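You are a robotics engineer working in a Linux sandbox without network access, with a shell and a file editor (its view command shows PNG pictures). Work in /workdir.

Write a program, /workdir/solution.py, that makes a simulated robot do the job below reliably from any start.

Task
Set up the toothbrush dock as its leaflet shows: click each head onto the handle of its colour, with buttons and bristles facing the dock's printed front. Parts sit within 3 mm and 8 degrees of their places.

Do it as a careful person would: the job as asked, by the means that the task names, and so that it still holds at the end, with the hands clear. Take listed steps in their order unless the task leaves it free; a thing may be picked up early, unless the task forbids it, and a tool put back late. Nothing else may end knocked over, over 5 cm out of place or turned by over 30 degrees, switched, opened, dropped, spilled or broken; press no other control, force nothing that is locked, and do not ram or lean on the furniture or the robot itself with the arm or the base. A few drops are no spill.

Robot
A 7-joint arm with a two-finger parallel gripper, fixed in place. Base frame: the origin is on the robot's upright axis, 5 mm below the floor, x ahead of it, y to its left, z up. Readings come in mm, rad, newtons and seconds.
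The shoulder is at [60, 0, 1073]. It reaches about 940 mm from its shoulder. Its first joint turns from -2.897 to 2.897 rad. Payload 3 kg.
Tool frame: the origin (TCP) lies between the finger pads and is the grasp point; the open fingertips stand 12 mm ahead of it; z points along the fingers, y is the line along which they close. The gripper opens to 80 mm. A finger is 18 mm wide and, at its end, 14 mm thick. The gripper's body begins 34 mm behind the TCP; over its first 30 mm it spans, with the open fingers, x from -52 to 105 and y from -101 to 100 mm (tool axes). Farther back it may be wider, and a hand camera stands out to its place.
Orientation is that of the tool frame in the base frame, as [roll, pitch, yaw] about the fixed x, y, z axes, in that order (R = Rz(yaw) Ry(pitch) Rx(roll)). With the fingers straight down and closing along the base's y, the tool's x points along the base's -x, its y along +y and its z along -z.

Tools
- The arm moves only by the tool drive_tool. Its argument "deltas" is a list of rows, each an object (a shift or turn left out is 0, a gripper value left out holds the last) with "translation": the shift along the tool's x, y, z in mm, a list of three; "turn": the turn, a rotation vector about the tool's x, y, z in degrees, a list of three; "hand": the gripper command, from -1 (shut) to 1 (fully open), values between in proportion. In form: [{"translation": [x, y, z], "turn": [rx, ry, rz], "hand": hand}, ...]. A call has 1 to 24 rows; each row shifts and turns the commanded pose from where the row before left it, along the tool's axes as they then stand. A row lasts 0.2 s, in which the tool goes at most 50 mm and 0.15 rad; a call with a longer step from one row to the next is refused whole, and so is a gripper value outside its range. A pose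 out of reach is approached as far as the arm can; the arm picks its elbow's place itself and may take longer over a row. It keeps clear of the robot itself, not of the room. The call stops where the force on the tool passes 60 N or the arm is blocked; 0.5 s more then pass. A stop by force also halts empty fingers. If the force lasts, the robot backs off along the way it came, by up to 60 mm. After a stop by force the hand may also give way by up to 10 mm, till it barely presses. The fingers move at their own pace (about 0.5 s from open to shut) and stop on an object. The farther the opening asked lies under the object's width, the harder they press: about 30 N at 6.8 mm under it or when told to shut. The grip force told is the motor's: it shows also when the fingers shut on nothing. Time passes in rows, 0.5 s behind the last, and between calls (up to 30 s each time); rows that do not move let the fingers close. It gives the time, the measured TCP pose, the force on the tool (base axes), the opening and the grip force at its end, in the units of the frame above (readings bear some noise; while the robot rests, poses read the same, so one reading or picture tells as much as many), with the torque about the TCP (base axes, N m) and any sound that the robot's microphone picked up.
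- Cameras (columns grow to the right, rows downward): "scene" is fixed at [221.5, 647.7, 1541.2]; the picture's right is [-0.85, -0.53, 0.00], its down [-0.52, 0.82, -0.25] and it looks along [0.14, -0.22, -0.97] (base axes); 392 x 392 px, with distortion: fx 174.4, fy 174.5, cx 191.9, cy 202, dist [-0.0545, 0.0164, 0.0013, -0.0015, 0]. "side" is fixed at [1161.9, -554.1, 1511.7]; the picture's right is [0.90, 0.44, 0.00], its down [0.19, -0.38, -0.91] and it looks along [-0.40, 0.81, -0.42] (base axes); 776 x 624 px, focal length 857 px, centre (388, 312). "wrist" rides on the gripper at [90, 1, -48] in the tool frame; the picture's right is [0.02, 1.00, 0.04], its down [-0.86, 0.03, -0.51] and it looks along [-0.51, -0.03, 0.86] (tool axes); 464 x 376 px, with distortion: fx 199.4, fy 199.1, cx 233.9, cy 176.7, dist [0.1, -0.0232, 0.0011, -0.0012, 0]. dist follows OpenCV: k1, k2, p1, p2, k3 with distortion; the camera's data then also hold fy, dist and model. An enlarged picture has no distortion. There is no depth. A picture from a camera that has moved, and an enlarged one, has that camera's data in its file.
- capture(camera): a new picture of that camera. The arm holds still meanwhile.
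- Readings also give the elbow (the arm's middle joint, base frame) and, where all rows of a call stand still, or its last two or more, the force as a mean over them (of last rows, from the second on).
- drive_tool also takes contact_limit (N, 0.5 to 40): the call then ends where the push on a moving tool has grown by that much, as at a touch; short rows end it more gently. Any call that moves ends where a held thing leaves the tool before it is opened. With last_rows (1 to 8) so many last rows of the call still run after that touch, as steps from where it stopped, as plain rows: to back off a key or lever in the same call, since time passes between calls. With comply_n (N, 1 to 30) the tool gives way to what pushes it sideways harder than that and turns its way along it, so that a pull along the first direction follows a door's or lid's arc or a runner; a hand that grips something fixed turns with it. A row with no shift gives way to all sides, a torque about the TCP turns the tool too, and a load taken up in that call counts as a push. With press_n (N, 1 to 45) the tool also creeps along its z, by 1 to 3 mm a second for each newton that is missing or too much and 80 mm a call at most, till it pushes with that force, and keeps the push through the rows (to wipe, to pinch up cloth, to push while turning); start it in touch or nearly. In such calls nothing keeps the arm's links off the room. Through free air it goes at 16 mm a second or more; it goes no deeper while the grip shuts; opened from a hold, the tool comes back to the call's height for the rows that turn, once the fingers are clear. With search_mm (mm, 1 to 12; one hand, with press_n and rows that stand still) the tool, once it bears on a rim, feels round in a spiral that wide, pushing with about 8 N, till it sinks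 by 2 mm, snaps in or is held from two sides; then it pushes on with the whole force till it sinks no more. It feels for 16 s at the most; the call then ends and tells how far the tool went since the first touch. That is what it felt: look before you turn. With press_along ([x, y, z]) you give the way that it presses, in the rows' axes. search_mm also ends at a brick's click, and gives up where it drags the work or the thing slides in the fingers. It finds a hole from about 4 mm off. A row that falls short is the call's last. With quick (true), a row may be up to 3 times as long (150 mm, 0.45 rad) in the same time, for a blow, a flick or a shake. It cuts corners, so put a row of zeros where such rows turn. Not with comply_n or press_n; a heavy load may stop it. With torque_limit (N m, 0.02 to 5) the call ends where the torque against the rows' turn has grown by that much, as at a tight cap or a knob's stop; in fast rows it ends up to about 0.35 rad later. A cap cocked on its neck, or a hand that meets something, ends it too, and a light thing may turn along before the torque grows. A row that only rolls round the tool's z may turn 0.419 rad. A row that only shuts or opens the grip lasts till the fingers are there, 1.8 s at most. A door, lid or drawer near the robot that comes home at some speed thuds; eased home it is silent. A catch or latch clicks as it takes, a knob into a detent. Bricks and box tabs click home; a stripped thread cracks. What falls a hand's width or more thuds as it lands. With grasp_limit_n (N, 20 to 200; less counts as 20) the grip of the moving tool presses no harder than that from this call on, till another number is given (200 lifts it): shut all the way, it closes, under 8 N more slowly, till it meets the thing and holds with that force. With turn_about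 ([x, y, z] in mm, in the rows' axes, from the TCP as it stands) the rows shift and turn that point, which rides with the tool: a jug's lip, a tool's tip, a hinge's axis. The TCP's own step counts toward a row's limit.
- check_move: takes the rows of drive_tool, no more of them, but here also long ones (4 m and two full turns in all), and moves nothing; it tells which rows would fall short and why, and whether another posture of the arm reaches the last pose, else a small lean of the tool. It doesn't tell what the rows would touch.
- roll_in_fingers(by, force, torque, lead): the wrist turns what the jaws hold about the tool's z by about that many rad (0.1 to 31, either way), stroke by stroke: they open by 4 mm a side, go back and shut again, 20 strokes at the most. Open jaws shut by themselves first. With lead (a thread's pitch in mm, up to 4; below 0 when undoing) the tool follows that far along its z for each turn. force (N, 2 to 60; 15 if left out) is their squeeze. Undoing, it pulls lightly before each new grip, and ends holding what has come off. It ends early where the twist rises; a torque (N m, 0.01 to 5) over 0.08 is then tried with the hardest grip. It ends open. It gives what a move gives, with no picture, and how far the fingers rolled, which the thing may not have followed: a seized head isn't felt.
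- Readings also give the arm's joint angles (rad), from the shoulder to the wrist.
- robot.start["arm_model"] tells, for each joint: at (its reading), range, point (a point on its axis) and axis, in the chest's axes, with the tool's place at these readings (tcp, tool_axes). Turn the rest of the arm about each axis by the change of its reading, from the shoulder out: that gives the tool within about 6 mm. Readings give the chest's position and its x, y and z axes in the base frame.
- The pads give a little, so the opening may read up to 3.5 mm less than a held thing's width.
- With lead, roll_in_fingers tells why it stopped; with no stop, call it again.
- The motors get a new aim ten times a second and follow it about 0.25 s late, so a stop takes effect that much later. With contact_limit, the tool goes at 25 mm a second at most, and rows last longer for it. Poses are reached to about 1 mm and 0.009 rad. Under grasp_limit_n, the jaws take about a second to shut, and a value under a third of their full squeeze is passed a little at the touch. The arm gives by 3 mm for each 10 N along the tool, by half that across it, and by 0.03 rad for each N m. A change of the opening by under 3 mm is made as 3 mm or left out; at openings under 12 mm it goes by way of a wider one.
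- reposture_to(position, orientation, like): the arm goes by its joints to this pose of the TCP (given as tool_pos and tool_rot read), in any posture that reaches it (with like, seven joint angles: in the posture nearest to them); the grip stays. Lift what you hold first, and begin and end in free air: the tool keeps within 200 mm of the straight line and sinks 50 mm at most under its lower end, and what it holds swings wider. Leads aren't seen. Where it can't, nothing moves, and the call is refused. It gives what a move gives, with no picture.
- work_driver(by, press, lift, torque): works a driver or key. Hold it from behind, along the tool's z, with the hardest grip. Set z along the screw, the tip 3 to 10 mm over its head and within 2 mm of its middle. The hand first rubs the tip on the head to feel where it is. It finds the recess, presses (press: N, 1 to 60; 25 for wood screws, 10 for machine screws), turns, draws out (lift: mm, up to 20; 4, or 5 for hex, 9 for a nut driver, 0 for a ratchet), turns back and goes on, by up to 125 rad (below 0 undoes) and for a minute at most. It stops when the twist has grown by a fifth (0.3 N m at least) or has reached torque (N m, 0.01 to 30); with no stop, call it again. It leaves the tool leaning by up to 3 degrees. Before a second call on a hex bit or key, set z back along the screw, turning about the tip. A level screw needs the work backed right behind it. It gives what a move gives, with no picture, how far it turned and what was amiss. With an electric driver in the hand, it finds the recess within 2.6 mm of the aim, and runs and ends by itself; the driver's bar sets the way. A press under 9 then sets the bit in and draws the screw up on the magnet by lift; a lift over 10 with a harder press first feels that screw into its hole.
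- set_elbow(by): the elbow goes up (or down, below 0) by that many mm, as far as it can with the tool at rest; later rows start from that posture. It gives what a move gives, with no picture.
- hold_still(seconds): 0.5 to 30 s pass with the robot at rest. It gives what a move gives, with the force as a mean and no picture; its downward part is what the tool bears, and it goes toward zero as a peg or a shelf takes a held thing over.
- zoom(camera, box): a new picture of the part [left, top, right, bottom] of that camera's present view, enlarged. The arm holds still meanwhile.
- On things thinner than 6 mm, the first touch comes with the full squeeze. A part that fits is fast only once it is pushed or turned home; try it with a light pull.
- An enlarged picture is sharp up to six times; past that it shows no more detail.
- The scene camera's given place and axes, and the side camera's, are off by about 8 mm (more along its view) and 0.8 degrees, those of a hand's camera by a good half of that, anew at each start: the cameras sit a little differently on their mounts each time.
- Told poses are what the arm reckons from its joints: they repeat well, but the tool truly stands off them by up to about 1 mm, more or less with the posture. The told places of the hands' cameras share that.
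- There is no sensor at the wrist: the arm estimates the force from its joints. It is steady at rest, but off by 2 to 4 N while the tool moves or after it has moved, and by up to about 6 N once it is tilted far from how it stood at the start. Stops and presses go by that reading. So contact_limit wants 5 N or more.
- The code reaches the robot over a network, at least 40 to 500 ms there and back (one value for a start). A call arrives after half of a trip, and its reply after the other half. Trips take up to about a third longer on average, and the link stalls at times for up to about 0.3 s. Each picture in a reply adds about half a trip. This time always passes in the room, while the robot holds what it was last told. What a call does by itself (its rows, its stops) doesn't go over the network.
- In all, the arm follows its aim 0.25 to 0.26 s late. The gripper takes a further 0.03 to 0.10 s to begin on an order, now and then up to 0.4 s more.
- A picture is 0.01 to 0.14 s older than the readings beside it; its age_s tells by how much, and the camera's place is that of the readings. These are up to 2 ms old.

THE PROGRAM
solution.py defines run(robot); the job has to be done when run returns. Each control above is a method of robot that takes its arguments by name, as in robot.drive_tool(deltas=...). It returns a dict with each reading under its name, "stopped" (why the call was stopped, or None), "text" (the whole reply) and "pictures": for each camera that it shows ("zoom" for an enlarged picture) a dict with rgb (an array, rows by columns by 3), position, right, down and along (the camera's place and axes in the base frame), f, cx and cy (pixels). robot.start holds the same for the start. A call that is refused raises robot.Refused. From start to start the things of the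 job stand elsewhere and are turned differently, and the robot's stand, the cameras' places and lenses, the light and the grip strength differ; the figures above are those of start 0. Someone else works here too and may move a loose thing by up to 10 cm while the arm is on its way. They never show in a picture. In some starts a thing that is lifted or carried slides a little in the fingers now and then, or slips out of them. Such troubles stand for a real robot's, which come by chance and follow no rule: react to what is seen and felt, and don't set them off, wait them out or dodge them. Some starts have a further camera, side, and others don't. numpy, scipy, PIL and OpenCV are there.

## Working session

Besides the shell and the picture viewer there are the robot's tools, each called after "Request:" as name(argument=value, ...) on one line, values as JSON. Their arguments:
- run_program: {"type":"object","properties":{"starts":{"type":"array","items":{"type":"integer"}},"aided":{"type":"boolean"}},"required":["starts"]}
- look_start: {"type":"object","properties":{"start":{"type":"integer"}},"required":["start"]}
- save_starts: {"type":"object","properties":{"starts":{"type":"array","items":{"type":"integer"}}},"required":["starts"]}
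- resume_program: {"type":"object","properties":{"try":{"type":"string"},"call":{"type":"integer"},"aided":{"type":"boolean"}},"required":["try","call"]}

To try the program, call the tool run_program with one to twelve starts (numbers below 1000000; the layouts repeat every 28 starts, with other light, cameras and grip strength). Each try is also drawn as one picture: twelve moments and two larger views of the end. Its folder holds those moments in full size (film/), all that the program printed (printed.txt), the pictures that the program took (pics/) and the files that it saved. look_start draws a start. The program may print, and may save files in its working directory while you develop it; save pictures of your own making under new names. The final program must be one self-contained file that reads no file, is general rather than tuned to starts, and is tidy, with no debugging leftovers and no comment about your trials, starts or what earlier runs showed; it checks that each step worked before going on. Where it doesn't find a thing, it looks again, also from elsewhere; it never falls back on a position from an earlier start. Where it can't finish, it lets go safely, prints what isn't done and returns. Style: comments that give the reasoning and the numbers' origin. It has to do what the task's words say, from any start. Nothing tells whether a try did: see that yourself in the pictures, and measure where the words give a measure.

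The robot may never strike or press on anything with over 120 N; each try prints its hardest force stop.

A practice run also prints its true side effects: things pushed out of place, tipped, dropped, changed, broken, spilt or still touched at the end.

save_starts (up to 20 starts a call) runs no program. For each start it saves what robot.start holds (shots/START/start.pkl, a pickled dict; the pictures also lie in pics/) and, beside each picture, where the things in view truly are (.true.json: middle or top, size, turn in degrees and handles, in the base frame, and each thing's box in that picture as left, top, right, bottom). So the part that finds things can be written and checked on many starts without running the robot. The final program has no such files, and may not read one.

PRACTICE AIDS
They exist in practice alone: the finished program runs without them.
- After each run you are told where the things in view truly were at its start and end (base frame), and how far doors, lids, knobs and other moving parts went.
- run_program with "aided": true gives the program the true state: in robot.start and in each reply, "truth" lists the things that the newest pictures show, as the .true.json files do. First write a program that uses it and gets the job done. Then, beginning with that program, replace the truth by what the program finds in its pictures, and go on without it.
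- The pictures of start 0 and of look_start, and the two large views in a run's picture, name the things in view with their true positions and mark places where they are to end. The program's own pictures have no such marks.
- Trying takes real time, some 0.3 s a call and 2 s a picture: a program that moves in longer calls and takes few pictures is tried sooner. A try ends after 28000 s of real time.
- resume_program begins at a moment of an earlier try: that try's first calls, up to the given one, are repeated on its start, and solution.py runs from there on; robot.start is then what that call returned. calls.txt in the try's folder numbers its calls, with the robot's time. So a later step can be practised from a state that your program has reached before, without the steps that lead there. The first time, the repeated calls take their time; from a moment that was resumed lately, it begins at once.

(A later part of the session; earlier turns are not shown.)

```bash
cd /workdir; grep -E "plan|TROUBLE|MOVED|fallen!| room|review .*yellow|inspect .*(cover|yellow)" runs/044_start31/log.txt | cut -c1-135
```

```text
4 MOVED toothpaste tube 60.89 [593.0 189.0 1031.0] [638.0 148.0 1030.0] 76.00 15 tcp [640.0 156.3 1066.0]
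7 MOVED toothpaste tube 144.67 [638.0 148.0 1030.0] [575.0 60.0 1126.0] 46.00 10 tcp [578.7 64.2 1162.2]
9 MOVED toothpaste tube 53.24 [575.0 60.0 1126.0] [544.0 27.0 1098.0] 46.00 10 tcp [547.3 31.2 1133.7]
11 MOVED toothpaste tube 44.55 [544.0 27.0 1098.0] [543.0 91.0 1126.0] 46.00 10 tcp [545.9 95.4 1162.4]
13 MOVED toothpaste tube 43.46 [543.0 91.0 1126.0] [601.0 87.0 1148.0] 46.00 10 tcp [604.3 90.7 1184.9]
15 MOVED toothpaste tube 60.14 [601.0 87.0 1148.0] [619.0 19.0 1126.0] 46.00 10 tcp [622.2 22.5 1162.3]
19 MOVED toothpaste tube 372.46 [619.0 19.0 1126.0] [299.0 397.0 1126.0] 46.00 10 tcp [302.8 401.3 1162.7]
21 MOVED toothpaste tube 53.24 [299.0 397.0 1126.0] [268.0 364.0 1098.0] 46.00 10 tcp [271.0 367.6 1134.3]
23 MOVED toothpaste tube 45.28 [268.0 364.0 1098.0] [266.0 428.0 1126.0] 46.00 10 tcp [269.7 431.7 1162.8]
25 MOVED toothpaste tube 42.87 [266.0 428.0 1126.0] [324.0 424.0 1148.0] 46.00 10 tcp [327.6 427.4 1184.8]
27 MOVED toothpaste tube 60.14 [324.0 424.0 1148.0] [343.0 356.0 1126.0] 46.00 10 tcp [346.3 359.9 1162.1]
29 MOVED toothpaste tube 192.96 [343.0 356.0 1126.0] [389.0 563.0 1031.0] -14.00 10 tcp [394.0 561.6 1067.3]
32 MOVED toothpaste tube 91.79 [389.0 563.0 1031.0] [434.0 483.0 1030.0] 66.00 10 tcp [435.6 487.6 1066.8]
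34 MOVED toothpaste tube 90.56 [434.0 483.0 1030.0] [519.0 514.0 1026.0] 146.00 12 tcp [515.3 516.0 1066.9]
36 MOVED toothpaste tube 76.68 [519.0 514.0 1026.0] [485.0 582.0 1036.0] -133.00 22 tcp [477.3 573.8 1075.7]
36 fallen! toothpaste tube 5 0.23 err -12.3 -16.1 -187.7 yaw -73 tilt 52/22
40 MOVED toothpaste tube 183.96 [485.0 582.0 1036.0] [133.0 555.0 1121.0] 46.00 12 tcp [135.9 558.1 1162.1]
42 MOVED toothpaste tube 53.24 [133.0 555.0 1121.0] [102.0 522.0 1093.0] 46.00 12 tcp [104.5 524.9 1134.0]
44 MOVED toothpaste tube 44.56 [102.0 522.0 1093.0] [101.0 586.0 1122.0] 46.00 12 tcp [103.5 589.0 1163.0]
46 MOVED toothpaste tube 42.87 [101.0 586.0 1122.0] [158.0 582.0 1143.0] 46.00 12 tcp [161.2 584.6 1184.5]
48 MOVED toothpaste tube 60.14 [158.0 582.0 1143.0] [177.0 514.0 1121.0] 46.00 11 tcp [179.2 516.4 1162.1]
52 MOVED toothpaste tube 154.98 [177.0 514.0 1121.0] [474.0 233.0 1120.0] 46.00 12 tcp [476.4 236.2 1161.6]
54 MOVED toothpaste tube 54.42 [474.0 233.0 1120.0] [441.0 200.0 1092.0] 46.00 11 tcp [443.9 202.7 1132.7]
56 MOVED toothpaste tube 46.01 [441.0 200.0 1092.0] [440.0 264.0 1120.0] 46.00 12 tcp [443.5 266.6 1161.4]
58 MOVED toothpaste tube 42.25 [440.0 264.0 1120.0] [499.0 259.0 1142.0] 46.00 11 tcp [501.4 262.7 1183.2]
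60 MOVED toothpaste tube 58.70 [499.0 259.0 1142.0] [516.0 192.0 1121.0] 46.00 11 tcp [519.1 194.8 1161.8]
63 MOVED toothpaste tube 71.70 [516.0 192.0 1121.0] [690.0 27.0 1120.0] 46.00 11 tcp [692.7 30.2 1161.3]
65 MOVED toothpaste tube 53.16 [690.0 27.0 1120.0] [659.0 -5.0 1091.0] 46.00 11 tcp [661.7 -2.3 1132.4]
67 MOVED toothpaste tube 45.28 [659.0 -5.0 1091.0] [657.0 58.0 1120.0] 46.00 11 tcp [660.3 61.1 1160.9]
69 MOVED toothpaste tube 42.87 [657.0 58.0 1120.0] [715.0 54.0 1142.0] 46.00 11 tcp [718.0 57.0 1183.7]
71 MOVED toothpaste tube 60.14 [715.0 54.0 1142.0] [734.0 -14.0 1120.0] 46.00 11 tcp [736.6 -11.0 1161.3]
74 MOVED toothpaste tube 151.52 [734.0 -14.0 1120.0] [813.0 -140.0 1091.0] 45.00 11 tcp [805.1 -136.8 1131.3]
76 MOVED toothpaste tube 54.60 [813.0 -140.0 1091.0] [790.0 -174.0 1055.0] 45.00 11 tcp [782.1 -171.1 1095.7]
78 MOVED toothpaste tube 44.75 [790.0 -174.0 1055.0] [782.0 -109.0 1082.0] 45.00 11 tcp [773.6 -106.1 1121.8]
80 MOVED toothpaste tube 42.65 [782.0 -109.0 1082.0] [832.0 -113.0 1118.0] 45.00 11 tcp [823.7 -110.5 1158.4]
82 MOVED toothpaste tube 59.72 [832.0 -113.0 1118.0] [855.0 -181.0 1102.0] 45.00 11 tcp [847.1 -177.5 1143.2]
84 MOVED toothpaste tube 70.11 [855.0 -181.0 1102.0] [829.0 -211.0 1010.0] -13.00 11 tcp [832.6 -212.0 1051.9]
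86 MOVED toothpaste tube 68.62 [829.0 -211.0 1010.0] [835.0 -279.0 1003.0] 64.00 17 tcp [826.1 -273.0 1043.0]
88 MOVED toothpaste tube 55.40 [835.0 -279.0 1003.0] [875.0 -239.0 1023.0] 141.00 41 tcp [852.5 -231.3 1057.5]
88 fallen! toothpaste tube 4 0.27 err 10.1 22.7 -146.1 yaw -20 tilt 57/41
93 MOVED toothpaste tube 96.79 [875.0 -239.0 1023.0] [449.0 556.0 1122.0] 47.00 11 tcp [452.4 559.1 1163.3]
95 MOVED toothpaste tube 54.31 [449.0 556.0 1122.0] [418.0 523.0 1092.0] 47.00 11 tcp [420.7 525.8 1134.3]
97 MOVED toothpaste tube 44.56 [418.0 523.0 1092.0] [417.0 587.0 1121.0] 47.00 11 tcp [419.3 589.7 1163.0]
99 MOVED toothpaste tube 42.97 [417.0 587.0 1121.0] [475.0 583.0 1143.0] 47.00 11 tcp [477.9 585.4 1184.6]
101 MOVED toothpaste tube 60.14 [475.0 583.0 1143.0] [493.0 515.0 1122.0] 47.00 11 tcp [495.6 517.7 1163.4]
104 MOVED toothpaste tube 199.07 [493.0 515.0 1122.0] [689.0 617.0 1015.0] -12.00 21 tcp [679.3 604.0 1053.5]
107 MOVED toothpaste tube 108.41 [689.0 617.0 1015.0] [736.0 527.0 1053.0] 66.00 7 tcp [728.9 523.7 1094.1]
110 MOVED toothpaste tube 57.44 [736.0 527.0 1053.0] [785.0 540.0 1026.0] 136.00 44 tcp [761.9 524.5 1057.0]
112 MOVED toothpaste tube 65.13 [785.0 540.0 1026.0] [744.0 601.0 1046.0] -129.00 61 tcp [718.7 577.6 1069.9]
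112 fallen! toothpaste tube 5 0.31 err 35.1 30.4 -133.1 yaw 25 tilt 108/61
117 MOVED toothpaste tube 160.93 [744.0 601.0 1046.0] [265.0 695.0 1102.0] 47.00 10 tcp [267.5 697.7 1143.5]
119 MOVED toothpaste tube 54.31 [265.0 695.0 1102.0] [234.0 662.0 1072.0] 47.00 10 tcp [236.4 663.7 1114.3]
121 MOVED toothpaste tube 44.55 [234.0 662.0 1072.0] [233.0 726.0 1102.0] 47.00 10 tcp [235.4 728.5 1143.2]
123 MOVED toothpaste tube 41.74 [233.0 726.0 1102.0] [290.0 721.0 1123.0] 47.00 10 tcp [292.2 724.0 1165.0]
125 MOVED toothpaste tube 59.45 [290.0 721.0 1123.0] [308.0 654.0 1100.0] 47.00 10 tcp [311.1 655.7 1142.3]
127 MOVED toothpaste tube 128.55 [308.0 654.0 1100.0] [332.0 763.0 1009.0] -12.00 13 tcp [332.9 755.8 1050.3]
129 MOVED toothpaste tube 76.54 [332.0 763.0 1009.0] [387.0 710.0 1014.0] 66.00 10 tcp [388.6 712.7 1056.0]
131 MOVED toothpaste tube 74.23 [387.0 710.0 1014.0] [461.0 715.0 1011.0] 144.00 13 tcp [454.7 710.3 1051.7]
133 MOVED toothpaste tube 68.03 [461.0 715.0 1011.0] [421.0 767.0 1029.0] -137.00 35 tcp [408.7 749.7 1065.7]
133 fallen! toothpaste tube 5 0.26 err 6.1 -0.3 -178.9 yaw 6 tilt 113/35
137 MOVED toothpaste tube 179.52 [421.0 767.0 1029.0] [624.0 393.0 1107.0] 47.00 10 tcp [626.2 394.2 1162.5]
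139 MOVED toothpaste tube 53.77 [624.0 393.0 1107.0] [593.0 360.0 1078.0] 47.00 10 tcp [594.8 360.8 1133.9]
141 MOVED toothpaste tube 45.28 [593.0 360.0 1078.0] [591.0 424.0 1107.0] 47.00 10 tcp [593.5 425.0 1162.5]
143 MOVED toothpaste tube 42.87 [591.0 424.0 1107.0] [649.0 420.0 1129.0] 47.00 10 tcp [650.4 420.5 1184.8]
145 MOVED toothpaste tube 60.11 [649.0 420.0 1129.0] [667.0 351.0 1107.0] 47.00 10 tcp [668.7 352.3 1162.9]
148 MOVED toothpaste tube 41.00 [667.0 351.0 1107.0] [693.0 656.0 1003.0] -13.00 26 tcp [675.1 636.0 1051.2]
151 MOVED toothpaste tube 38.68 [693.0 656.0 1003.0] [734.0 565.0 1036.0] 66.00 11 tcp [721.4 553.5 1089.4]
154 MOVED toothpaste tube 56.23 [734.0 565.0 1036.0] [802.0 532.0 1079.0] 137.00 43 tcp [774.5 508.7 1121.0]
154 fallen! toothpaste tube 4 0.36 err -12.5 88.3 -159.7 yaw 20 tilt 128/43
158 MOVED toothpaste tube 157.44 [802.0 532.0 1079.0] [806.0 163.0 1074.0] 47.00 5 tcp [803.9 162.2 1130.1]
160 MOVED toothpaste tube 54.35 [806.0 163.0 1074.0] [777.0 130.0 1042.0] 47.00 5 tcp [774.7 129.4 1098.3]
162 MOVED toothpaste tube 43.91 [777.0 130.0 1042.0] [774.0 193.0 1072.0] 47.00 5 tcp [771.5 192.8 1128.2]
164 MOVED toothpaste tube 42.76 [774.0 193.0 1072.0] [830.0 189.0 1098.0] 46.00 5 tcp [827.2 188.3 1153.9]
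166 MOVED toothpaste tube 60.86 [830.0 189.0 1098.0] [850.0 121.0 1076.0] 46.00 5 tcp [847.6 121.1 1131.7]
169 MOVED toothpaste tube 55.69 [850.0 121.0 1076.0] [861.0 -69.0 1100.0] 46.00 13 tcp [844.2 -70.2 1153.2]
169 MOVED toothbrush dock leaflet 47.42 [886.0 -120.0 949.0] [854.0 -155.0 949.0] -42.00 0 tcp [844.2 -70.2 1153.2]
171 MOVED toothpaste tube 53.19 [861.0 -69.0 1100.0] [842.0 -101.0 1062.0] 46.00 13 tcp [824.5 -102.3 1115.2]
171 MOVED toothbrush dock leaflet 35.67 [854.0 -155.0 949.0] [826.0 -177.0 951.0] -36.00 2 tcp [824.5 -102.3 1115.2]
173 MOVED toothpaste tube 44.07 [842.0 -101.0 1062.0] [831.0 -38.0 1091.0] 46.00 13 tcp [813.5 -39.1 1143.8]
173 MOVED toothbrush dock leaflet 3.00 [826.0 -177.0 951.0] [824.0 -176.0 949.0] -33.00 0 tcp [813.5 -39.1 1143.8]
175 MOVED toothpaste tube 43.19 [831.0 -38.0 1091.0] [878.0 -43.0 1130.0] 46.00 13 tcp [860.4 -45.0 1183.2]
177 MOVED toothpaste tube 59.42 [878.0 -43.0 1130.0] [902.0 -110.0 1113.0] 47.00 13 tcp [885.1 -110.8 1167.5]
181 MOVED toothpaste tube 60.36 [902.0 -110.0 1113.0] [223.0 331.0 1121.0] 46.00 19 tcp [230.0 340.2 1178.4]
183 MOVED toothpaste tube 54.08 [223.0 331.0 1121.0] [189.0 294.0 1101.0] 46.00 19 tcp [196.3 303.3 1158.1]
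185 MOVED toothpaste tube 44.61 [189.0 294.0 1101.0] [190.0 361.0 1120.0] 46.00 19 tcp [197.7 370.6 1177.0]
187 MOVED toothpaste tube 42.73 [190.0 361.0 1120.0] [250.0 360.0 1137.0] 46.00 19 tcp [257.5 369.7 1194.3]
189 MOVED toothpaste tube 60.22 [250.0 360.0 1137.0] [267.0 290.0 1124.0] 46.00 19 tcp [274.0 299.0 1181.0]
192 MOVED toothpaste tube 94.71 [267.0 290.0 1124.0] [37.0 454.0 1104.0] 47.00 10 tcp [38.8 454.5 1162.6]
194 MOVED toothpaste tube 54.35 [37.0 454.0 1104.0] [5.0 421.0 1075.0] 47.00 10 tcp [6.6 421.4 1134.3]
196 MOVED toothpaste tube 45.28 [5.0 421.0 1075.0] [4.0 485.0 1104.0] 47.00 10 tcp [5.8 485.9 1162.0]
198 MOVED toothpaste tube 42.37 [4.0 485.0 1104.0] [62.0 481.0 1125.0] 47.00 9 tcp [63.4 481.1 1183.9]
200 MOVED toothpaste tube 59.41 [62.0 481.0 1125.0] [80.0 413.0 1104.0] 47.00 9 tcp [81.9 413.2 1162.1]
202 MOVED toothpaste tube 129.06 [80.0 413.0 1104.0] [290.0 469.0 1006.0] -13.00 10 tcp [292.1 468.1 1064.8]
205 MOVED toothpaste tube 86.84 [290.0 469.0 1006.0] [332.0 393.0 1007.0] 67.00 9 tcp [334.0 394.2 1065.2]
207 MOVED toothpaste tube 68.25 [332.0 393.0 1007.0] [415.0 422.0 1006.0] 147.00 9 tcp [413.4 422.9 1064.7]
209 MOVED toothpaste tube 51.05 [415.0 422.0 1006.0] [385.0 489.0 1017.0] -133.00 20 tcp [376.4 480.9 1074.0]
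213 MOVED toothpaste tube 19.03 [385.0 489.0 1017.0] [291.0 469.0 987.0] -13.00 9 tcp [292.2 468.3 1045.3]
216 MOVED toothpaste tube 21.00 [291.0 469.0 987.0] [332.0 393.0 986.0] 67.00 9 tcp [333.5 394.6 1045.0]
218 MOVED toothpaste tube 19.03 [332.0 393.0 986.0] [415.0 421.0 987.0] 147.00 9 tcp [413.9 422.6 1045.5]
220 MOVED toothpaste tube 21.02 [415.0 421.0 987.0] [384.0 489.0 996.0] -133.00 19 tcp [375.5 481.2 1053.5]
220 fallen! teal head 5 0.25 err 2.4 -0.4 -3.4 yaw -3 tilt 1/0
224 MOVED toothpaste tube 62.71 [384.0 489.0 996.0] [411.0 152.0 1119.0] 48.00 19 tcp [421.7 157.6 1176.9]
226 MOVED toothpaste tube 53.77 [411.0 152.0 1119.0] [376.0 117.0 1098.0] 48.00 19 tcp [386.1 122.6 1155.5]
228 MOVED toothpaste tube 45.38 [376.0 117.0 1098.0] [378.0 183.0 1122.0] 48.00 19 tcp [388.9 188.1 1178.7]
230 MOVED toothpaste tube 42.71 [378.0 183.0 1122.0] [439.0 180.0 1135.0] 48.00 19 tcp [449.5 185.6 1192.3]
232 MOVED toothpaste tube 60.18 [439.0 180.0 1135.0] [454.0 110.0 1116.0] 48.00 19 tcp [464.6 115.9 1173.5]
235 MOVED toothpaste tube 2.00 [454.0 110.0 1116.0] [290.0 471.0 1006.0] -13.00 9 tcp [291.3 470.1 1065.0]
238 MOVED toothpaste tube 2.24 [290.0 471.0 1006.0] [332.0 395.0 1006.0] 66.00 9 tcp [332.9 395.9 1064.4]
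240 MOVED toothpaste tube 4.24 [332.0 395.0 1006.0] [414.0 423.0 1002.0] 147.00 9 tcp [413.1 424.6 1065.0]
242 MOVED toothpaste tube 5.48 [414.0 423.0 1002.0] [384.0 491.0 1012.0] -134.00 19 tcp [375.2 482.2 1073.6]
246 MOVED toothpaste tube 6.63 [384.0 491.0 1012.0] [289.0 471.0 981.0] -13.00 9 tcp [289.9 470.4 1043.6]
249 MOVED toothpaste tube 6.40 [289.0 471.0 981.0] [331.0 395.0 980.0] 66.00 9 tcp [332.1 396.2 1043.3]
251 MOVED toothpaste tube 6.63 [331.0 395.0 980.0] [413.0 423.0 981.0] 147.00 9 tcp [412.2 424.7 1044.0]
253 MOVED toothpaste tube 6.78 [413.0 423.0 981.0] [383.0 492.0 990.0] -134.00 19 tcp [374.4 483.5 1052.0]
253 fallen! teal head 5 0.23 err -0.5 -6.4 5.5 yaw 13 tilt 3/0
257 MOVED toothpaste tube 96.18 [383.0 492.0 990.0] [592.0 -74.0 1092.0] 47.00 9 tcp [593.7 -73.7 1159.2]
259 MOVED toothpaste tube 53.75 [592.0 -74.0 1092.0] [560.0 -106.0 1063.0] 47.00 9 tcp [562.0 -106.4 1130.5]
261 MOVED toothpaste tube 45.28 [560.0 -106.0 1063.0] [559.0 -43.0 1092.0] 47.00 9 tcp [560.7 -42.7 1159.4]
263 MOVED toothpaste tube 42.37 [559.0 -43.0 1092.0] [617.0 -47.0 1113.0] 47.00 9 tcp [618.7 -47.0 1180.9]
265 MOVED toothpaste tube 59.42 [617.0 -47.0 1113.0] [635.0 -115.0 1091.0] 47.00 9 tcp [636.9 -114.8 1158.0]
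268 MOVED toothpaste tube 108.01 [635.0 -115.0 1091.0] [557.0 272.0 972.0] -13.00 9 tcp [557.3 270.7 1038.8]
271 MOVED toothpaste tube 60.66 [557.0 272.0 972.0] [597.0 197.0 971.0] 67.00 9 tcp [598.5 197.3 1038.8]
273 MOVED toothpaste tube 86.33 [597.0 197.0 971.0] [679.0 224.0 971.0] 146.00 9 tcp [679.3 225.2 1038.7]
275 MOVED toothpaste tube 73.87 [679.0 224.0 971.0] [687.0 355.0 1036.0] -131.00 33 tcp [662.5 338.7 1097.2]
275 fallen! teal head 5 0.20 err 251.3 -222.6 6.8 yaw 3 tilt 19/0
276 TROUBLE a move ended early (stopped in row 9: the held thing left the tool; the commanded pose is now the measured one)
280 MOVED toothpaste tube 161.47 [687.0 355.0 1036.0] [700.0 296.0 828.0] 8.00 91 tcp [599.8 191.0 1065.3]
304 fallen! toothpaste tube 5 0.92 err -0.4 -0.1 -0.3 yaw -0 tilt 91/91
315 fallen! teal head 5 0.30 err 263.2 -230.2 4.2 yaw -149 tilt 153/0
338 fallen! teal head 5 0.27 err 267.3 -205.2 2.9 yaw -76 tilt 27/0
363 plan toothpaste tube 1 26.34 [90.0 -91.4 -0.0 0.0 74.8] [-62.0 -34.0 20.0] 0.00
375 TROUBLE the fingers did not close on the toothpaste tube
378 MOVED toothpaste tube 14.35 [700.0 296.0 828.0] [711.0 305.0 826.0] -26.00 94 tcp [599.2 190.5 1065.8]
402 fallen! toothpaste tube 5 0.93 err -0.7 0.0 0.2 yaw 0 tilt 94/94
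402 plan toothpaste tube 1 24.07 [90.0 -94.2 0.0 2.0 74.6] [-17.5 -35.0 20.0] 0.00
431 plan toothpaste tube 1 4.96 [-180.0 20.0 0.0 0.0 89.7] [128.0 -22.0 20.0] 0.01
435 MOVED toothpaste tube 10.34 [610.0 192.0 899.0] [603.0 195.0 892.0] 172.00 0 tcp [610.2 191.1 974.6]
496 TROUBLE the toothpaste tube does not go into its place
502 plan toothpaste tube 1 7.49 [179.9 21.5 0.2 0.2 94.1] [-112.0 0.0 20.0] 0.00
519 plan toothpaste tube 1 4.47 [-180.0 20.0 0.0 0.0 89.7] [128.0 -22.0 20.0] 0.01
522 MOVED toothpaste tube 6.32 [571.0 278.0 898.0] [571.0 276.0 892.0] -41.00 0 tcp [566.9 280.8 974.1]
553 plan floss box 1 19.02 [-90.0 -10.0 0.0 0.0 36.9] [-112.0 0.0 20.0] 0.00
582 plan floss box 1 9.91 [0.0 -40.0 13.0 0.0 35.9] [62.0 -33.0 20.0] 0.01
613 plan cup 1 2.63 [0.0 0.0 0.0 0.0 63.8] [-112.0 0.0 20.0] 0.01
647 plan teal handle 1 3.69 [150.0 10.0 0.0 0.0 108.7] [-45.0 10.0 20.0] 0.01
684 plan pink handle 1 4.00 [165.0 10.0 0.0 0.0 108.7] [10.0 10.0 20.0] 0.01
736 plan teal head 1 2.84 [-180.0 10.0 0.0 -2.9 58.8] [-45.0 10.0 142.0] 0.01
777 plan pink head 1 3.46 [-180.0 0.0 0.0 -2.9 58.8] [10.0 10.0 142.0] 0.01
838 inspect cover 2 0.81 1.31 1.34 err -0.5 0.3 -0.5 yaw 0 tilt 0/0
```

```bash
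cd /workdir && cat build.sh && wc -l src/* && cat src/s70_job.py
```

```text
#!/bin/bash
# ./build.sh dev | final
cd /workdir
if [ "$1" = final ]; then cat src/s[0-9]*.py | grep -v '#D$' > solution.py; else cat src/s[0-9]*.py src/xdebug.py $2 > solution.py; fi
python3 -c "import runpy; runpy.run_path('solution.py')" && wc -l solution.py
    95 src/s10_core.py
   117 src/s20_shape.py
    84 src/s25_models.py
   208 src/s30_view.py
    66 src/s35_find.py
   256 src/s37_depth.py
   194 src/s40_arm.py
    48 src/s45_eye.py
   151 src/s50_plan.py
   155 src/s55_parts.py
   320 src/s60_scene.py
   446 src/s70_job.py
    19 src/x1.py
    31 src/x2.py
    65 src/x3.py
    30 src/x4.py
     9 src/x5.py
    33 src/xbase.py
    46 src/xdebug.py
    47 src/xfault.py
    15 src/xresume.py
  2435 total
# ----------------------------------------------------------------------------
# The job
# ----------------------------------------------------------------------------

class Job:
    def __init__(self, robot):
        self.steps = leaflet_steps()
        self.parts = sum(self.steps, [])
        self.arm = Arm(robot)
        self.scene = Scene(self.arm, self.parts)
        self.eye = self.scene.eye
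        self.expected = None    # the hand's pose in the held part's frame, as far as it is known without looking
        self.slides = [0]       # by how many mm the part may have slid from there
        self.origin = None      # the hand's pose when it took that part
        self.misses = []        # hand poses at which taking a part failed

    def do(self):
        """Works until all is seen in place. A job without mishap takes about 20 moves and checks."""
        troubles, unsure = [], True
        for _ in range(80):
            try:
                if unsure:
                    self.take_stock()
                unsure = False
                if self.work():
                    return
            except Trouble as trouble:
                note('TROUBLE', trouble)  #D
                troubles, unsure = [*troubles, str(trouble)], True
                self.back_off()
                if troubles.count(str(trouble)) > 3 or len(troubles) > 12:
                    raise
        self.back_off()
        raise Trouble('the parts do not stay in their places')

    def take_stock(self):
        if self.scene.measured:
            self.scene.follow_dock()
        else:
            self.scene.measure()
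        if not self.arm.held:
            self.scene.seek()

    def work(self):
        """Makes the next move or check. Tells whether the job is done."""
        if self.arm.held:
            self.put(self.plan([self.arm.held])[2])
            return False
        fallen = [part for part in self.scene.bodies() if lean(part.T) > 25]
        for step in [fallen, *self.steps]:
            todo = [part for part in step if part.dropped or not self.scene.sits(part)]
            if todo:
                part, grip, place = self.plan(todo)
                self.take(part, grip)
                self.put(place)
                return False
            if not all(part.checked for part in step):
                self.clear_dock()
                for part in step:    # the fingers may have brushed one that was checked before
                    part.checked = False
                self.scene.inspect(step)
                return False
        # The spare heads are under the cover, and the last step has just been checked.
        return all(self.scene.inspect(step) for step in self.steps[1:-1])

    def clear_dock(self):
        """Takes what was only parked on the dock back to the tray, before later steps hem it in."""
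        scene = self.scene
        for part in scene.docked():
            if scene.off_seat(part)[0] > 10 and scene.is_loose(part):
                taking = self.takes(part)
                rests = self.rests(part, scene.spots(part)[len(part.rests):], taking)
                _, grip, rest = scene.room(part).best_move(taking[:12], rests, part.rise)
                if grip:
                    note('room', part.name, 0, 'back')  #D
                    self.take(part, grip)
                    self.put(rest)

    def back_off(self):
        arm = self.arm
        if arm.held:
            arm.jaws(0)    # the fingers may still be closing on nothing
            if arm.width < 2:
                arm.held.dropped = not arm.held.clicked
                self.scene.lose(arm.held)
                arm.forget_part()
        if self.scene.dock:
            arm.drive(straight(arm.aim, self.scene.room().drawn_in(shifted(arm.aim, UP * 2 * HOVER)), 10))

    def plan(self, parts):
        """(part, grip, place) for the first of these parts that has a free move."""
        for part in parts:
            if part.set_aside > min(other.set_aside for other in parts):    # it would be in the way again
                continue
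            if part.T is None:
                raise Trouble(f'the {part.name} was not found')
            if part.clicked:    # pulling at it would draw its handle out of the dock
                raise Trouble(f'the {part.name} is clicked on, but does not sit true')
            _, grip, place = self.next_move(part)
            note('plan', part.name, 1, _, grip and gripinfo(grip), grip and self.scene.dock.own(place[:3, 3]), grip and lean(place))  #D
            if grip:
                return part, grip, place
        if self.arm.held:
            return self.arm.held, self.arm.grip, self.nearest_rest()
        return self.make_room(min(parts, key=lambda part: part.set_aside))

    def goals(self, part):
        return [self.scene.place(part.seat, yaw) for yaw in range(0, 360, part.period)]

    def hinders(self, body, T, opening):
        return Room(self.arm, -np.inf, [body], NOTHING).risk(T, opening) == np.inf

    def ways(self, room, grips, places, loose):
        """(cost, hand pose, opening, the loose parts in the way) of these grips, best first."""
        ways = []
        for place in places:
            for cost, grip in room.options(grips, [place]):
                parts = [part for part in loose if self.hinders(part, place @ grip.approach, grip.opening)]
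                cost += sum(5 + 5 * (part.set_aside + self.scene.sits(part)) for part in parts) + 10 * (not grip.rights)
                ways.append((cost, place @ grip.approach, grip.opening, parts))
        return sorted(ways, key=lambda way: way[0])

    def make_room(self, blocked):
        """(part, grip, rest) of a move that frees the hand's way to a part, or to that part's seat."""
        scene = self.scene
        loose = [part for part in scene.bodies(blocked, scene.dock) if scene.is_loose(part) and part.set_aside < 3]
        bare = scene.room(blocked, *loose)
        to_part = self.ways(bare, blocked.all_grips(bare.cloud), [blocked.T], loose)
        to_seat = self.ways(bare, blocked.grips, self.goals(blocked), loose)
        ways = (to_seat if all(parts for *_, parts in to_seat) else []) + to_part
        for part in dict.fromkeys(part for *_, parts in ways for part in parts):
            taking = self.takes(part)
            on_dock, on_tray = np.split(scene.spots(part, 8), [len(part.rests)])
            for spot in (*on_tray, *on_dock[::-1]):    # the rests on the dock may be needed yet
                # Beyond the hand's widest part, and not just where it already is.
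                if (norm((spot - blocked.middle())[:2]) > 130 and norm((spot - part.middle())[:2]) > 25
                        and not any(self.hinders(part.moved(pose(spot)), *way[1:3]) for way in to_seat[:1])):
                    _, grip, rest = scene.room(part).best_move(taking[:12], self.rests(part, [spot], taking), part.rise)
                    if grip:
                        note('room', part.name, len(taking), gripinfo(grip), scene.dock.own(spot))  #D
                        part.set_aside += 1
                        return part, grip, rest
        blocked.hemmed = True
        raise Trouble(f'there is no free way to move the {blocked.name}')

    def nearest_rest(self):
        """Where the held part is stood most easily, or else laid with the fingers down, or else put back."""
        part, grip = self.arm.held, self.arm.grip
        grip.rough = True
        # Each part rights itself from 10 degrees; 4 already lift the hand's end by 7 mm.
        leaning = [turn(axis, angle) for axis in 'xy' for angle in (4, -4)]
        laid = grip.over_ground(part.on_origin(hand_pose((0, 0, 0), 0) @ inverse(grip.T)).T)
        for attitude in (np.eye(4), *leaning, laid):
            rests = self.rests(part, self.scene.spots(part, 8), [(0, grip)], attitude)
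            _, found, rest = self.scene.room(part).best_move([(0, grip)], rests)
            if found:
                return rest
        self.misses.append(self.origin)
        return self.origin @ inverse(grip.T)

    def next_move(self, part):
        """(cost, grip, place) of the part's next move, if possible straight to its seat.

        A part that stands turned the wrong way, or lies, may have no grip that will do at both ends.
        It is then stood at a rest, turned as suits, and taken anew. If it lies so that it cannot
        even be stood up, it is first laid down elsewhere."""
        scene, room = self.scene, self.scene.room(part)
        taking = [(0, self.arm.grip)] if self.arm.held else self.takes(part)
        goals = self.goals(part)
        move = room.best_move([option for option in taking if not option[1].rough], goals, part.rise)
        if taking and move[0] > taking[0][0] + REGRIP + 3:    # else no regrip can be cheaper
            righting = [option for option in taking if option[1].rights]
            giving = room.options(part.grips, goals, part.rise)
            for spots in np.split(scene.spots(part), [len(part.rests)]):    # the dock before the tray
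                move = room.regrip(righting, giving, self.rests(part, spots, righting), move)
                if move[1]:
                    return move
            if lean(part.T) > 80:
                return self.lay_elsewhere(part, taking)
        return move

    def lay_elsewhere(self, part, taking):
        """(cost, grip, place) of a move after which a lying part can be stood up.

        It is held as nearly level as the hand allows, and sinks the rest when it is let go. For a
        part that is hemmed in, any open place is a gain, even if it has to be laid once more."""
        room, spots = self.scene.room(part), self.scene.spots(part)
        rests, ways, way_out = self.rests(part, spots, taking), [], NO_MOVE
        for (cost, grip), tip in itertools.product(taking[:20:1 + min(len(taking) // 6, 3)], (0, -25, 25, -50, 50)):
            T = part.T @ grip.approach @ turn('y', tip) @ inverse(grip.T)
            if abs(lean(T) - 90) < min(abs(lean(part.T) - 90) + 5, 55):
                ways.append((cost + abs(lean(T) - 90) / 8, grip, T))
        for cost, grip, T in sorted(ways, key=lambda way: way[0]):
            held, level = (part.on_origin(turn('y', sink) @ turn('z', -heading(T[:3, 2])) @ T)
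                           for sink in (0, 90 - lean(T)))
            giving = [(other.cost, dataclasses.replace(other, T=inverse(held.T) @ level.T @ other.approach))
                      for other in sorted(level.rough_grips(NOTHING, [0]), key=lambda other: other.cost)
                      if other.rights and room.best_move([(0, other)], rests[::2])[1]]
            move = room.regrip([(cost, grip)], giving, self.rests(part, spots, taking, held.T))
            if move[1]:
                return move
            if part.hemmed and not way_out[1]:
                way_out = room.best_move([(cost, grip)], self.rests(part, spots, taking, grip.over_ground(held.T)))
        return way_out

    def takes(self, part):
        """(cost, grip) of the grips that are free now, best first. One like a failed one costs more."""
        def doubt(T):
            return sum(4 for miss in self.misses if shift_of(miss, T, 25) < 10)

        room = self.scene.room(part)
        options = [(cost + doubt(part.T @ grip.approach), grip)
                   for cost, grip in room.options(part.all_grips(room.cloud), [part.T])]
        return sorted(options, key=lambda option: option[0])

    def rests(self, part, spots, taking, attitude=np.eye(4)):
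        """The free poses of a part at these spots. Its seat is no rest for a rough grip."""
        room, rough = self.scene.room(part), any(grip.rough for _, grip in taking)
        rests = []
        for spot in spots:
            poses = [standing(spot, heading(self.scene.dock.T[:3, 0]) + yaw) @ attitude for yaw in range(0, 360, 15)]
            if not self.is_seat(part, spot):
                things = room.plan_view(spot[2])
                rests += [T for T in poses if things.query(part.moved(T).cloud()[:, :2])[0].min() > 3.5]
            elif not rough:
                rests += poses
        return rests

    def is_seat(self, part, spot):
        return norm(self.scene.dock.own(spot) - part.seat) < 1

    def hover(self, T, height):
        if not self.scene.travel(shifted(T, UP * height)):
            raise Trouble('a place was out of reach')

    def take(self, part, grip):
        arm, scene = self.arm, self.scene
        arm.jaws(grip.opening)
        self.hover(part.T @ grip.approach, HOVER)
        near = [other for other in scene.bodies(part, scene.dock)
                if norm(other.middle() - part.middle()) < 220 and other.last is None]
        scene.review([self.eye.view()], near)
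        if any(other.T is None for other in near):
            raise Trouble(f'something near the {part.name} has been moved')
        if (part.base or part.under) and not grip.rough and scene.mend_turn(part) > 10:
            raise Trouble(f'the {part.name} is turned too far from the grip that was planned')
        try:
            self.close_in(part, grip)
        except Trouble:
            self.misses.append(part.T @ grip.approach)
            scene.lose(part)
            arm.jaws(grip.opening)
            raise
        arm.held, arm.grip, self.origin = part, dataclasses.replace(grip, width=arm.width), arm.T
        self.expected = grip.T @ pose((inverse(part.T @ grip.approach) @ arm.T)[:3, 3])
        self.slides = part.slides(self.expected, 0)
        arm.hold(self.expected)
        part.checked = False
        arm.go(shifted(arm.aim, UP * HOVER), step=8, contact_limit=25)

    def close_in(self, part, grip):
        """Looks from above, and again with the fingers beside the part, before they shut."""
        arm, others, views = self.arm, self.scene.bodies(part), []
        tipping = 0.05 if lean(part.T) > 4 else 0
        for _ in range(2):
            views.append(self.eye.view(part.corners(), 8))
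            found = fit(part, views, others, (3, 3, 2, tipping, tipping, 0.1, 0), (5, 3, 1.5, 0.7))
            note(' see', deg(inverse(part.T) @ found.T), agreement(found, views[-1:], others), err(found))  #D
            if agreement(found, views, others) < SEEN - 0.1:
                raise Trouble(f'the {part.name} is no longer where it was')
            part.T = found.T
            self.scene.ground(part)
            arm.ease(part.T @ grip.approach, 2, contact_limit=12)
        # Pinched hard by the very tips, a light part can shoot out.
        arm.jaws(0, grasp_limit_n=min(part.squeeze, 30) if grip.rough else part.squeeze)
        note(' shut', arm.width, grip.width, arm.reply['finger_force'])  #D
        # The pads give by up to 3.5 mm. The tube's edges give too, and the cup is not quite round.
        if not max(grip.width - max(5.5, grip.width / 4), 2) < arm.width < grip.width + max(3, grip.width / 8):
            raise Trouble(f'the fingers did not close on the {part.name}')

    def feel_slide(self):
        """Reads from the fingers' opening whether the held part has slid down, and how far."""
        arm, part, grip = self.arm, self.arm.held, self.arm.grip
        if arm.width < 2:
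            raise Trouble(f'the {part.name} slipped out of the fingers')
        if grip.width - arm.width > 0.35:    # the reading wavers by 0.3 mm
            slides = part.slides(self.expected, grip.width - arm.width)
            self.expected, self.slides = shifted(self.expected, UP * slides[0]), slides - slides[0]
            grip.width = arm.width
        arm.hold(self.expected)

    def in_hand(self, place):
        """Measures how the held part sits in the fingers. Gives the view, which also shows the place."""
        arm, part, grip = self.arm, self.arm.held, self.arm.grip
        self.feel_slide()
        view = self.eye.view([*part.corners(), place[:3, 3]], 8)
        found = find_held(part, view, self.scene.bodies(part), arm.T, self.slides, part.slim or grip.rough)
        note(' held', deg(inverse(part.T) @ found.T), agreement(found, [view], self.scene.bodies(part)), err(found), arm.width, arm.reply['finger_force'])  #D
        if agreement(found, [view], self.scene.bodies(part)) > SEEN - 0.15:
            arm.hold(inverse(found.T) @ arm.T)
        return view

    def sighted(self, place):
        """The place as it is seen beside the held part, so that the camera's errors cancel."""
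        scene, part = self.scene, self.arm.held
        views = [self.in_hand(place)]
        if not scene.on_dock(part):
            return place
        views.append(self.eye.round_about(place[:3, 3], 130))
        if part.base and self.is_seat(part, place[:3, 3]):
            base, spread = part.base, (1.5, 1.5, 0.4, 0.02, 0.02, 0, 0)
        else:
            base, spread = scene.dock, (2, 2, 0.4, 0, 0, 0.003, 0)
        found = fit(base, views, scene.bodies(base), spread, (3, 2, 1, 0.6))
        note(' base', deg(inverse(base.T) @ found.T), agreement(found, views, scene.bodies(base)))  #D
        if agreement(found, views, scene.bodies(base)) < SEEN - 0.1:
            if self.arm.grip.rough:    # so slanted, the camera may well look past the dock
                return place
            raise Trouble(f'the place for the {part.name} is not seen where it was')
        if base is part.base:
            return pose(found.at(UP * base.shape.high[2]) - UP * part.depth * part.scale, place[:3, :3])
        return found.T @ inverse(base.T) @ place

    def put(self, place):
        """Carries the held part to a place, lowers it till it bears, and lets go."""
        arm, part, grip = self.arm, self.arm.held, self.arm.grip
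        seat = self.is_seat(part, place[:3, 3])
        depth, rise = (part.depth * part.scale, part.rise) if seat else (0, HOVER)
        self.feel_slide()
        self.hover(place @ grip.T, rise)
        # If it lands on the rim twice, the aim is varied along the camera's line of sight.
        for aside in (0, 0, 1.3, -1.3):
            left = self.lower(place, depth, aside * np.cross(arm.T[:3, 1], UP))
            if left < (depth - 4 if part.base else depth / 2) or (not seat and left < 5):
                break
            arm.go(shifted(arm.aim, UP * (rise - depth)), step=10)
        else:
            grip.rough = True
            if not part.paint and part.last is not None and left > 50:    # the cover's closed end has met the heads
                grip.approach = self.expected = part.upending() @ grip.T
                arm.hold(self.expected)
            raise Trouble(f'the {part.name} does not go into its place')
        self.release(place)
        part.seatings += seat
        if seat and (not part.clicked if part.base else part.push > TOUCH and abs(left) > 2):
            self.press(part)
        if lean(place) > 2 or (grip.rough and part.period == 360):    # it may have rolled, free or in the fingers
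            self.scene.lose(part)
            self.scene.seek()

    def release(self, place):
        """Lets go and rises past the part's top. Bristles can catch on a pad, which would then lift the
        part again; where there is room, a short wipe downward and a wide opening free them."""
        arm, room, part, opening = self.arm, self.scene.room(), self.arm.held, self.arm.grip.opening
        arm.jaws(opening)
        part.T, part.dropped, part.hemmed = place, False, False
        arm.forget_part()
        rise = max(part.cloud()[:, 2].max() + 5 - lowest(fingers(opening), arm.aim).min(), HOVER)
        low, high = shifted(arm.aim, -2.5 * UP), shifted(arm.aim, rise * UP)
        if room.clearance(low, opening) > 3:
            arm.go(low, step=2)
        for wider in (opening + 16, opening + 8):
            if wider < 52 and all(room.clearance(T, wider) > 4 for T in [low, *straight(low, high, 15)]):
                arm.jaws(wider)
                break
        arm.go(high, step=10, contact_limit=15)

    def lower(self, place, depth, aside):
        """One try at lowering the held part. Gives the mm that it then still lacks."""
        arm, part, grip = self.arm, self.arm.held, self.arm.grip
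        if lean(place) < 45:    # laid down, it may as well lie as the fingers happen to hold it
            self.sighted(place)
        T = place @ grip.T
        if self.scene.room(part).clearance(T, arm.width) < -1 or arm.spare(T) < -5:
            raise Trouble(f'the {part.name} has slid so far that the hand would not be free')
        if arm.drive(straight(arm.aim, shifted(T, UP * (depth + 6)), 10), contact_limit=12):
            T = shifted(self.sighted(place), aside) @ grip.T if lean(place) < 45 else T
            self.push_home(part, T, depth)
        if arm.width < 2:
            raise Trouble(f'the {part.name} slipped out of the fingers')
        left = (arm.T - T)[2, 3]
        if left > max(0.8 * depth, 3):    # it stands on the rim, which tells how low it truly hangs
            self.expected[2, 3], self.slides = grip.T[2, 3] + min(left - depth, 10), [0]
        return left

    def push_home(self, part, T, depth):
        """Lowers the hand from just over the seat's rim toward T, until the part bears.

        The arm gives like a spring, so each 3 mm of aim past a touch add about 5 N."""
        arm = self.arm
        arm.ease(shifted(T, UP * (depth + 2)))
        unloaded = arm.force
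        deepest = -39
        if not depth:    # bare fingertips would meet a flat top far too hard
            ground = part.moved(T @ inverse(arm.grip.T)).cloud()[:, 2].min()
            deepest = max(ground + 1.5 - lowest(fingers(arm.grip.opening), T).min(), -18)
        for height in [*np.arange(depth - 3, deepest, -3.0), deepest]:
            arm.drive([shifted(T, UP * height)] * 3)
            # A seat guides the part from the side; on the flat, a push from any side is enough.
            left, force = (arm.T - T)[2, 3], (arm.force - unloaded)[2] if depth else norm(arm.force - unloaded)
            note('   push', height, left, force, (arm.T - T)[:2, 3])  #D
            part.clicked |= bool(part.base and depth) and arm.heard('snap', 'click')
            if left > 0.8 * depth or not depth:    # on a rim or on the flat, more force would only do harm
                enough = 9
            else:
                home = part.clicked if part.base else left < 2
                enough = part.push / 2 if home else part.push
            if (force > enough and abs(left - height) > 2) or left < (-4 if depth else -12) or arm.reply['stopped']:
                break
        arm.go(shifted(T, UP * left), step=4)

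    def press(self, part):
        """Presses a part home with the shut fingertips, where the grip alone could not."""
        arm = self.arm
        arm.jaws(0)
        T = pose(part.at(UP * part.shape.high[2]), arm.T[:3, :3]) @ pose(-12 * UP)
        self.push_home(part, T, part.depth * part.scale)
        arm.go(shifted(arm.aim, UP * HOVER), step=10)

    def let_go(self):
        """After a stop: sets down what is still held, and takes the hand clear of it."""
        for _ in range(3):
            if self.arm.held:
                with contextlib.suppress(Trouble):
                    self.put(self.nearest_rest())
                self.back_off()
        if self.arm.held:
            raise Trouble(f'there is no safe place to let go of the {self.arm.held.name}')

    def report(self):
        for part in self.parts:
            if not part.checked:
                print(f'Not done: the {part.name} has not been seen in its place.')
            elif part.base and not part.clicked:
                print(f'Not done: the {part.name} was not heard to click.')


def run(robot):
    job = Job(robot)
    DEBUG['job'] = job  #D
    for action in (job.do, job.let_go):
        try:
            action()
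        except Exception as trouble:    # whatever it is, a held part still has to be set down
            print(f'Stopped: {trouble}.')
    job.report()
```

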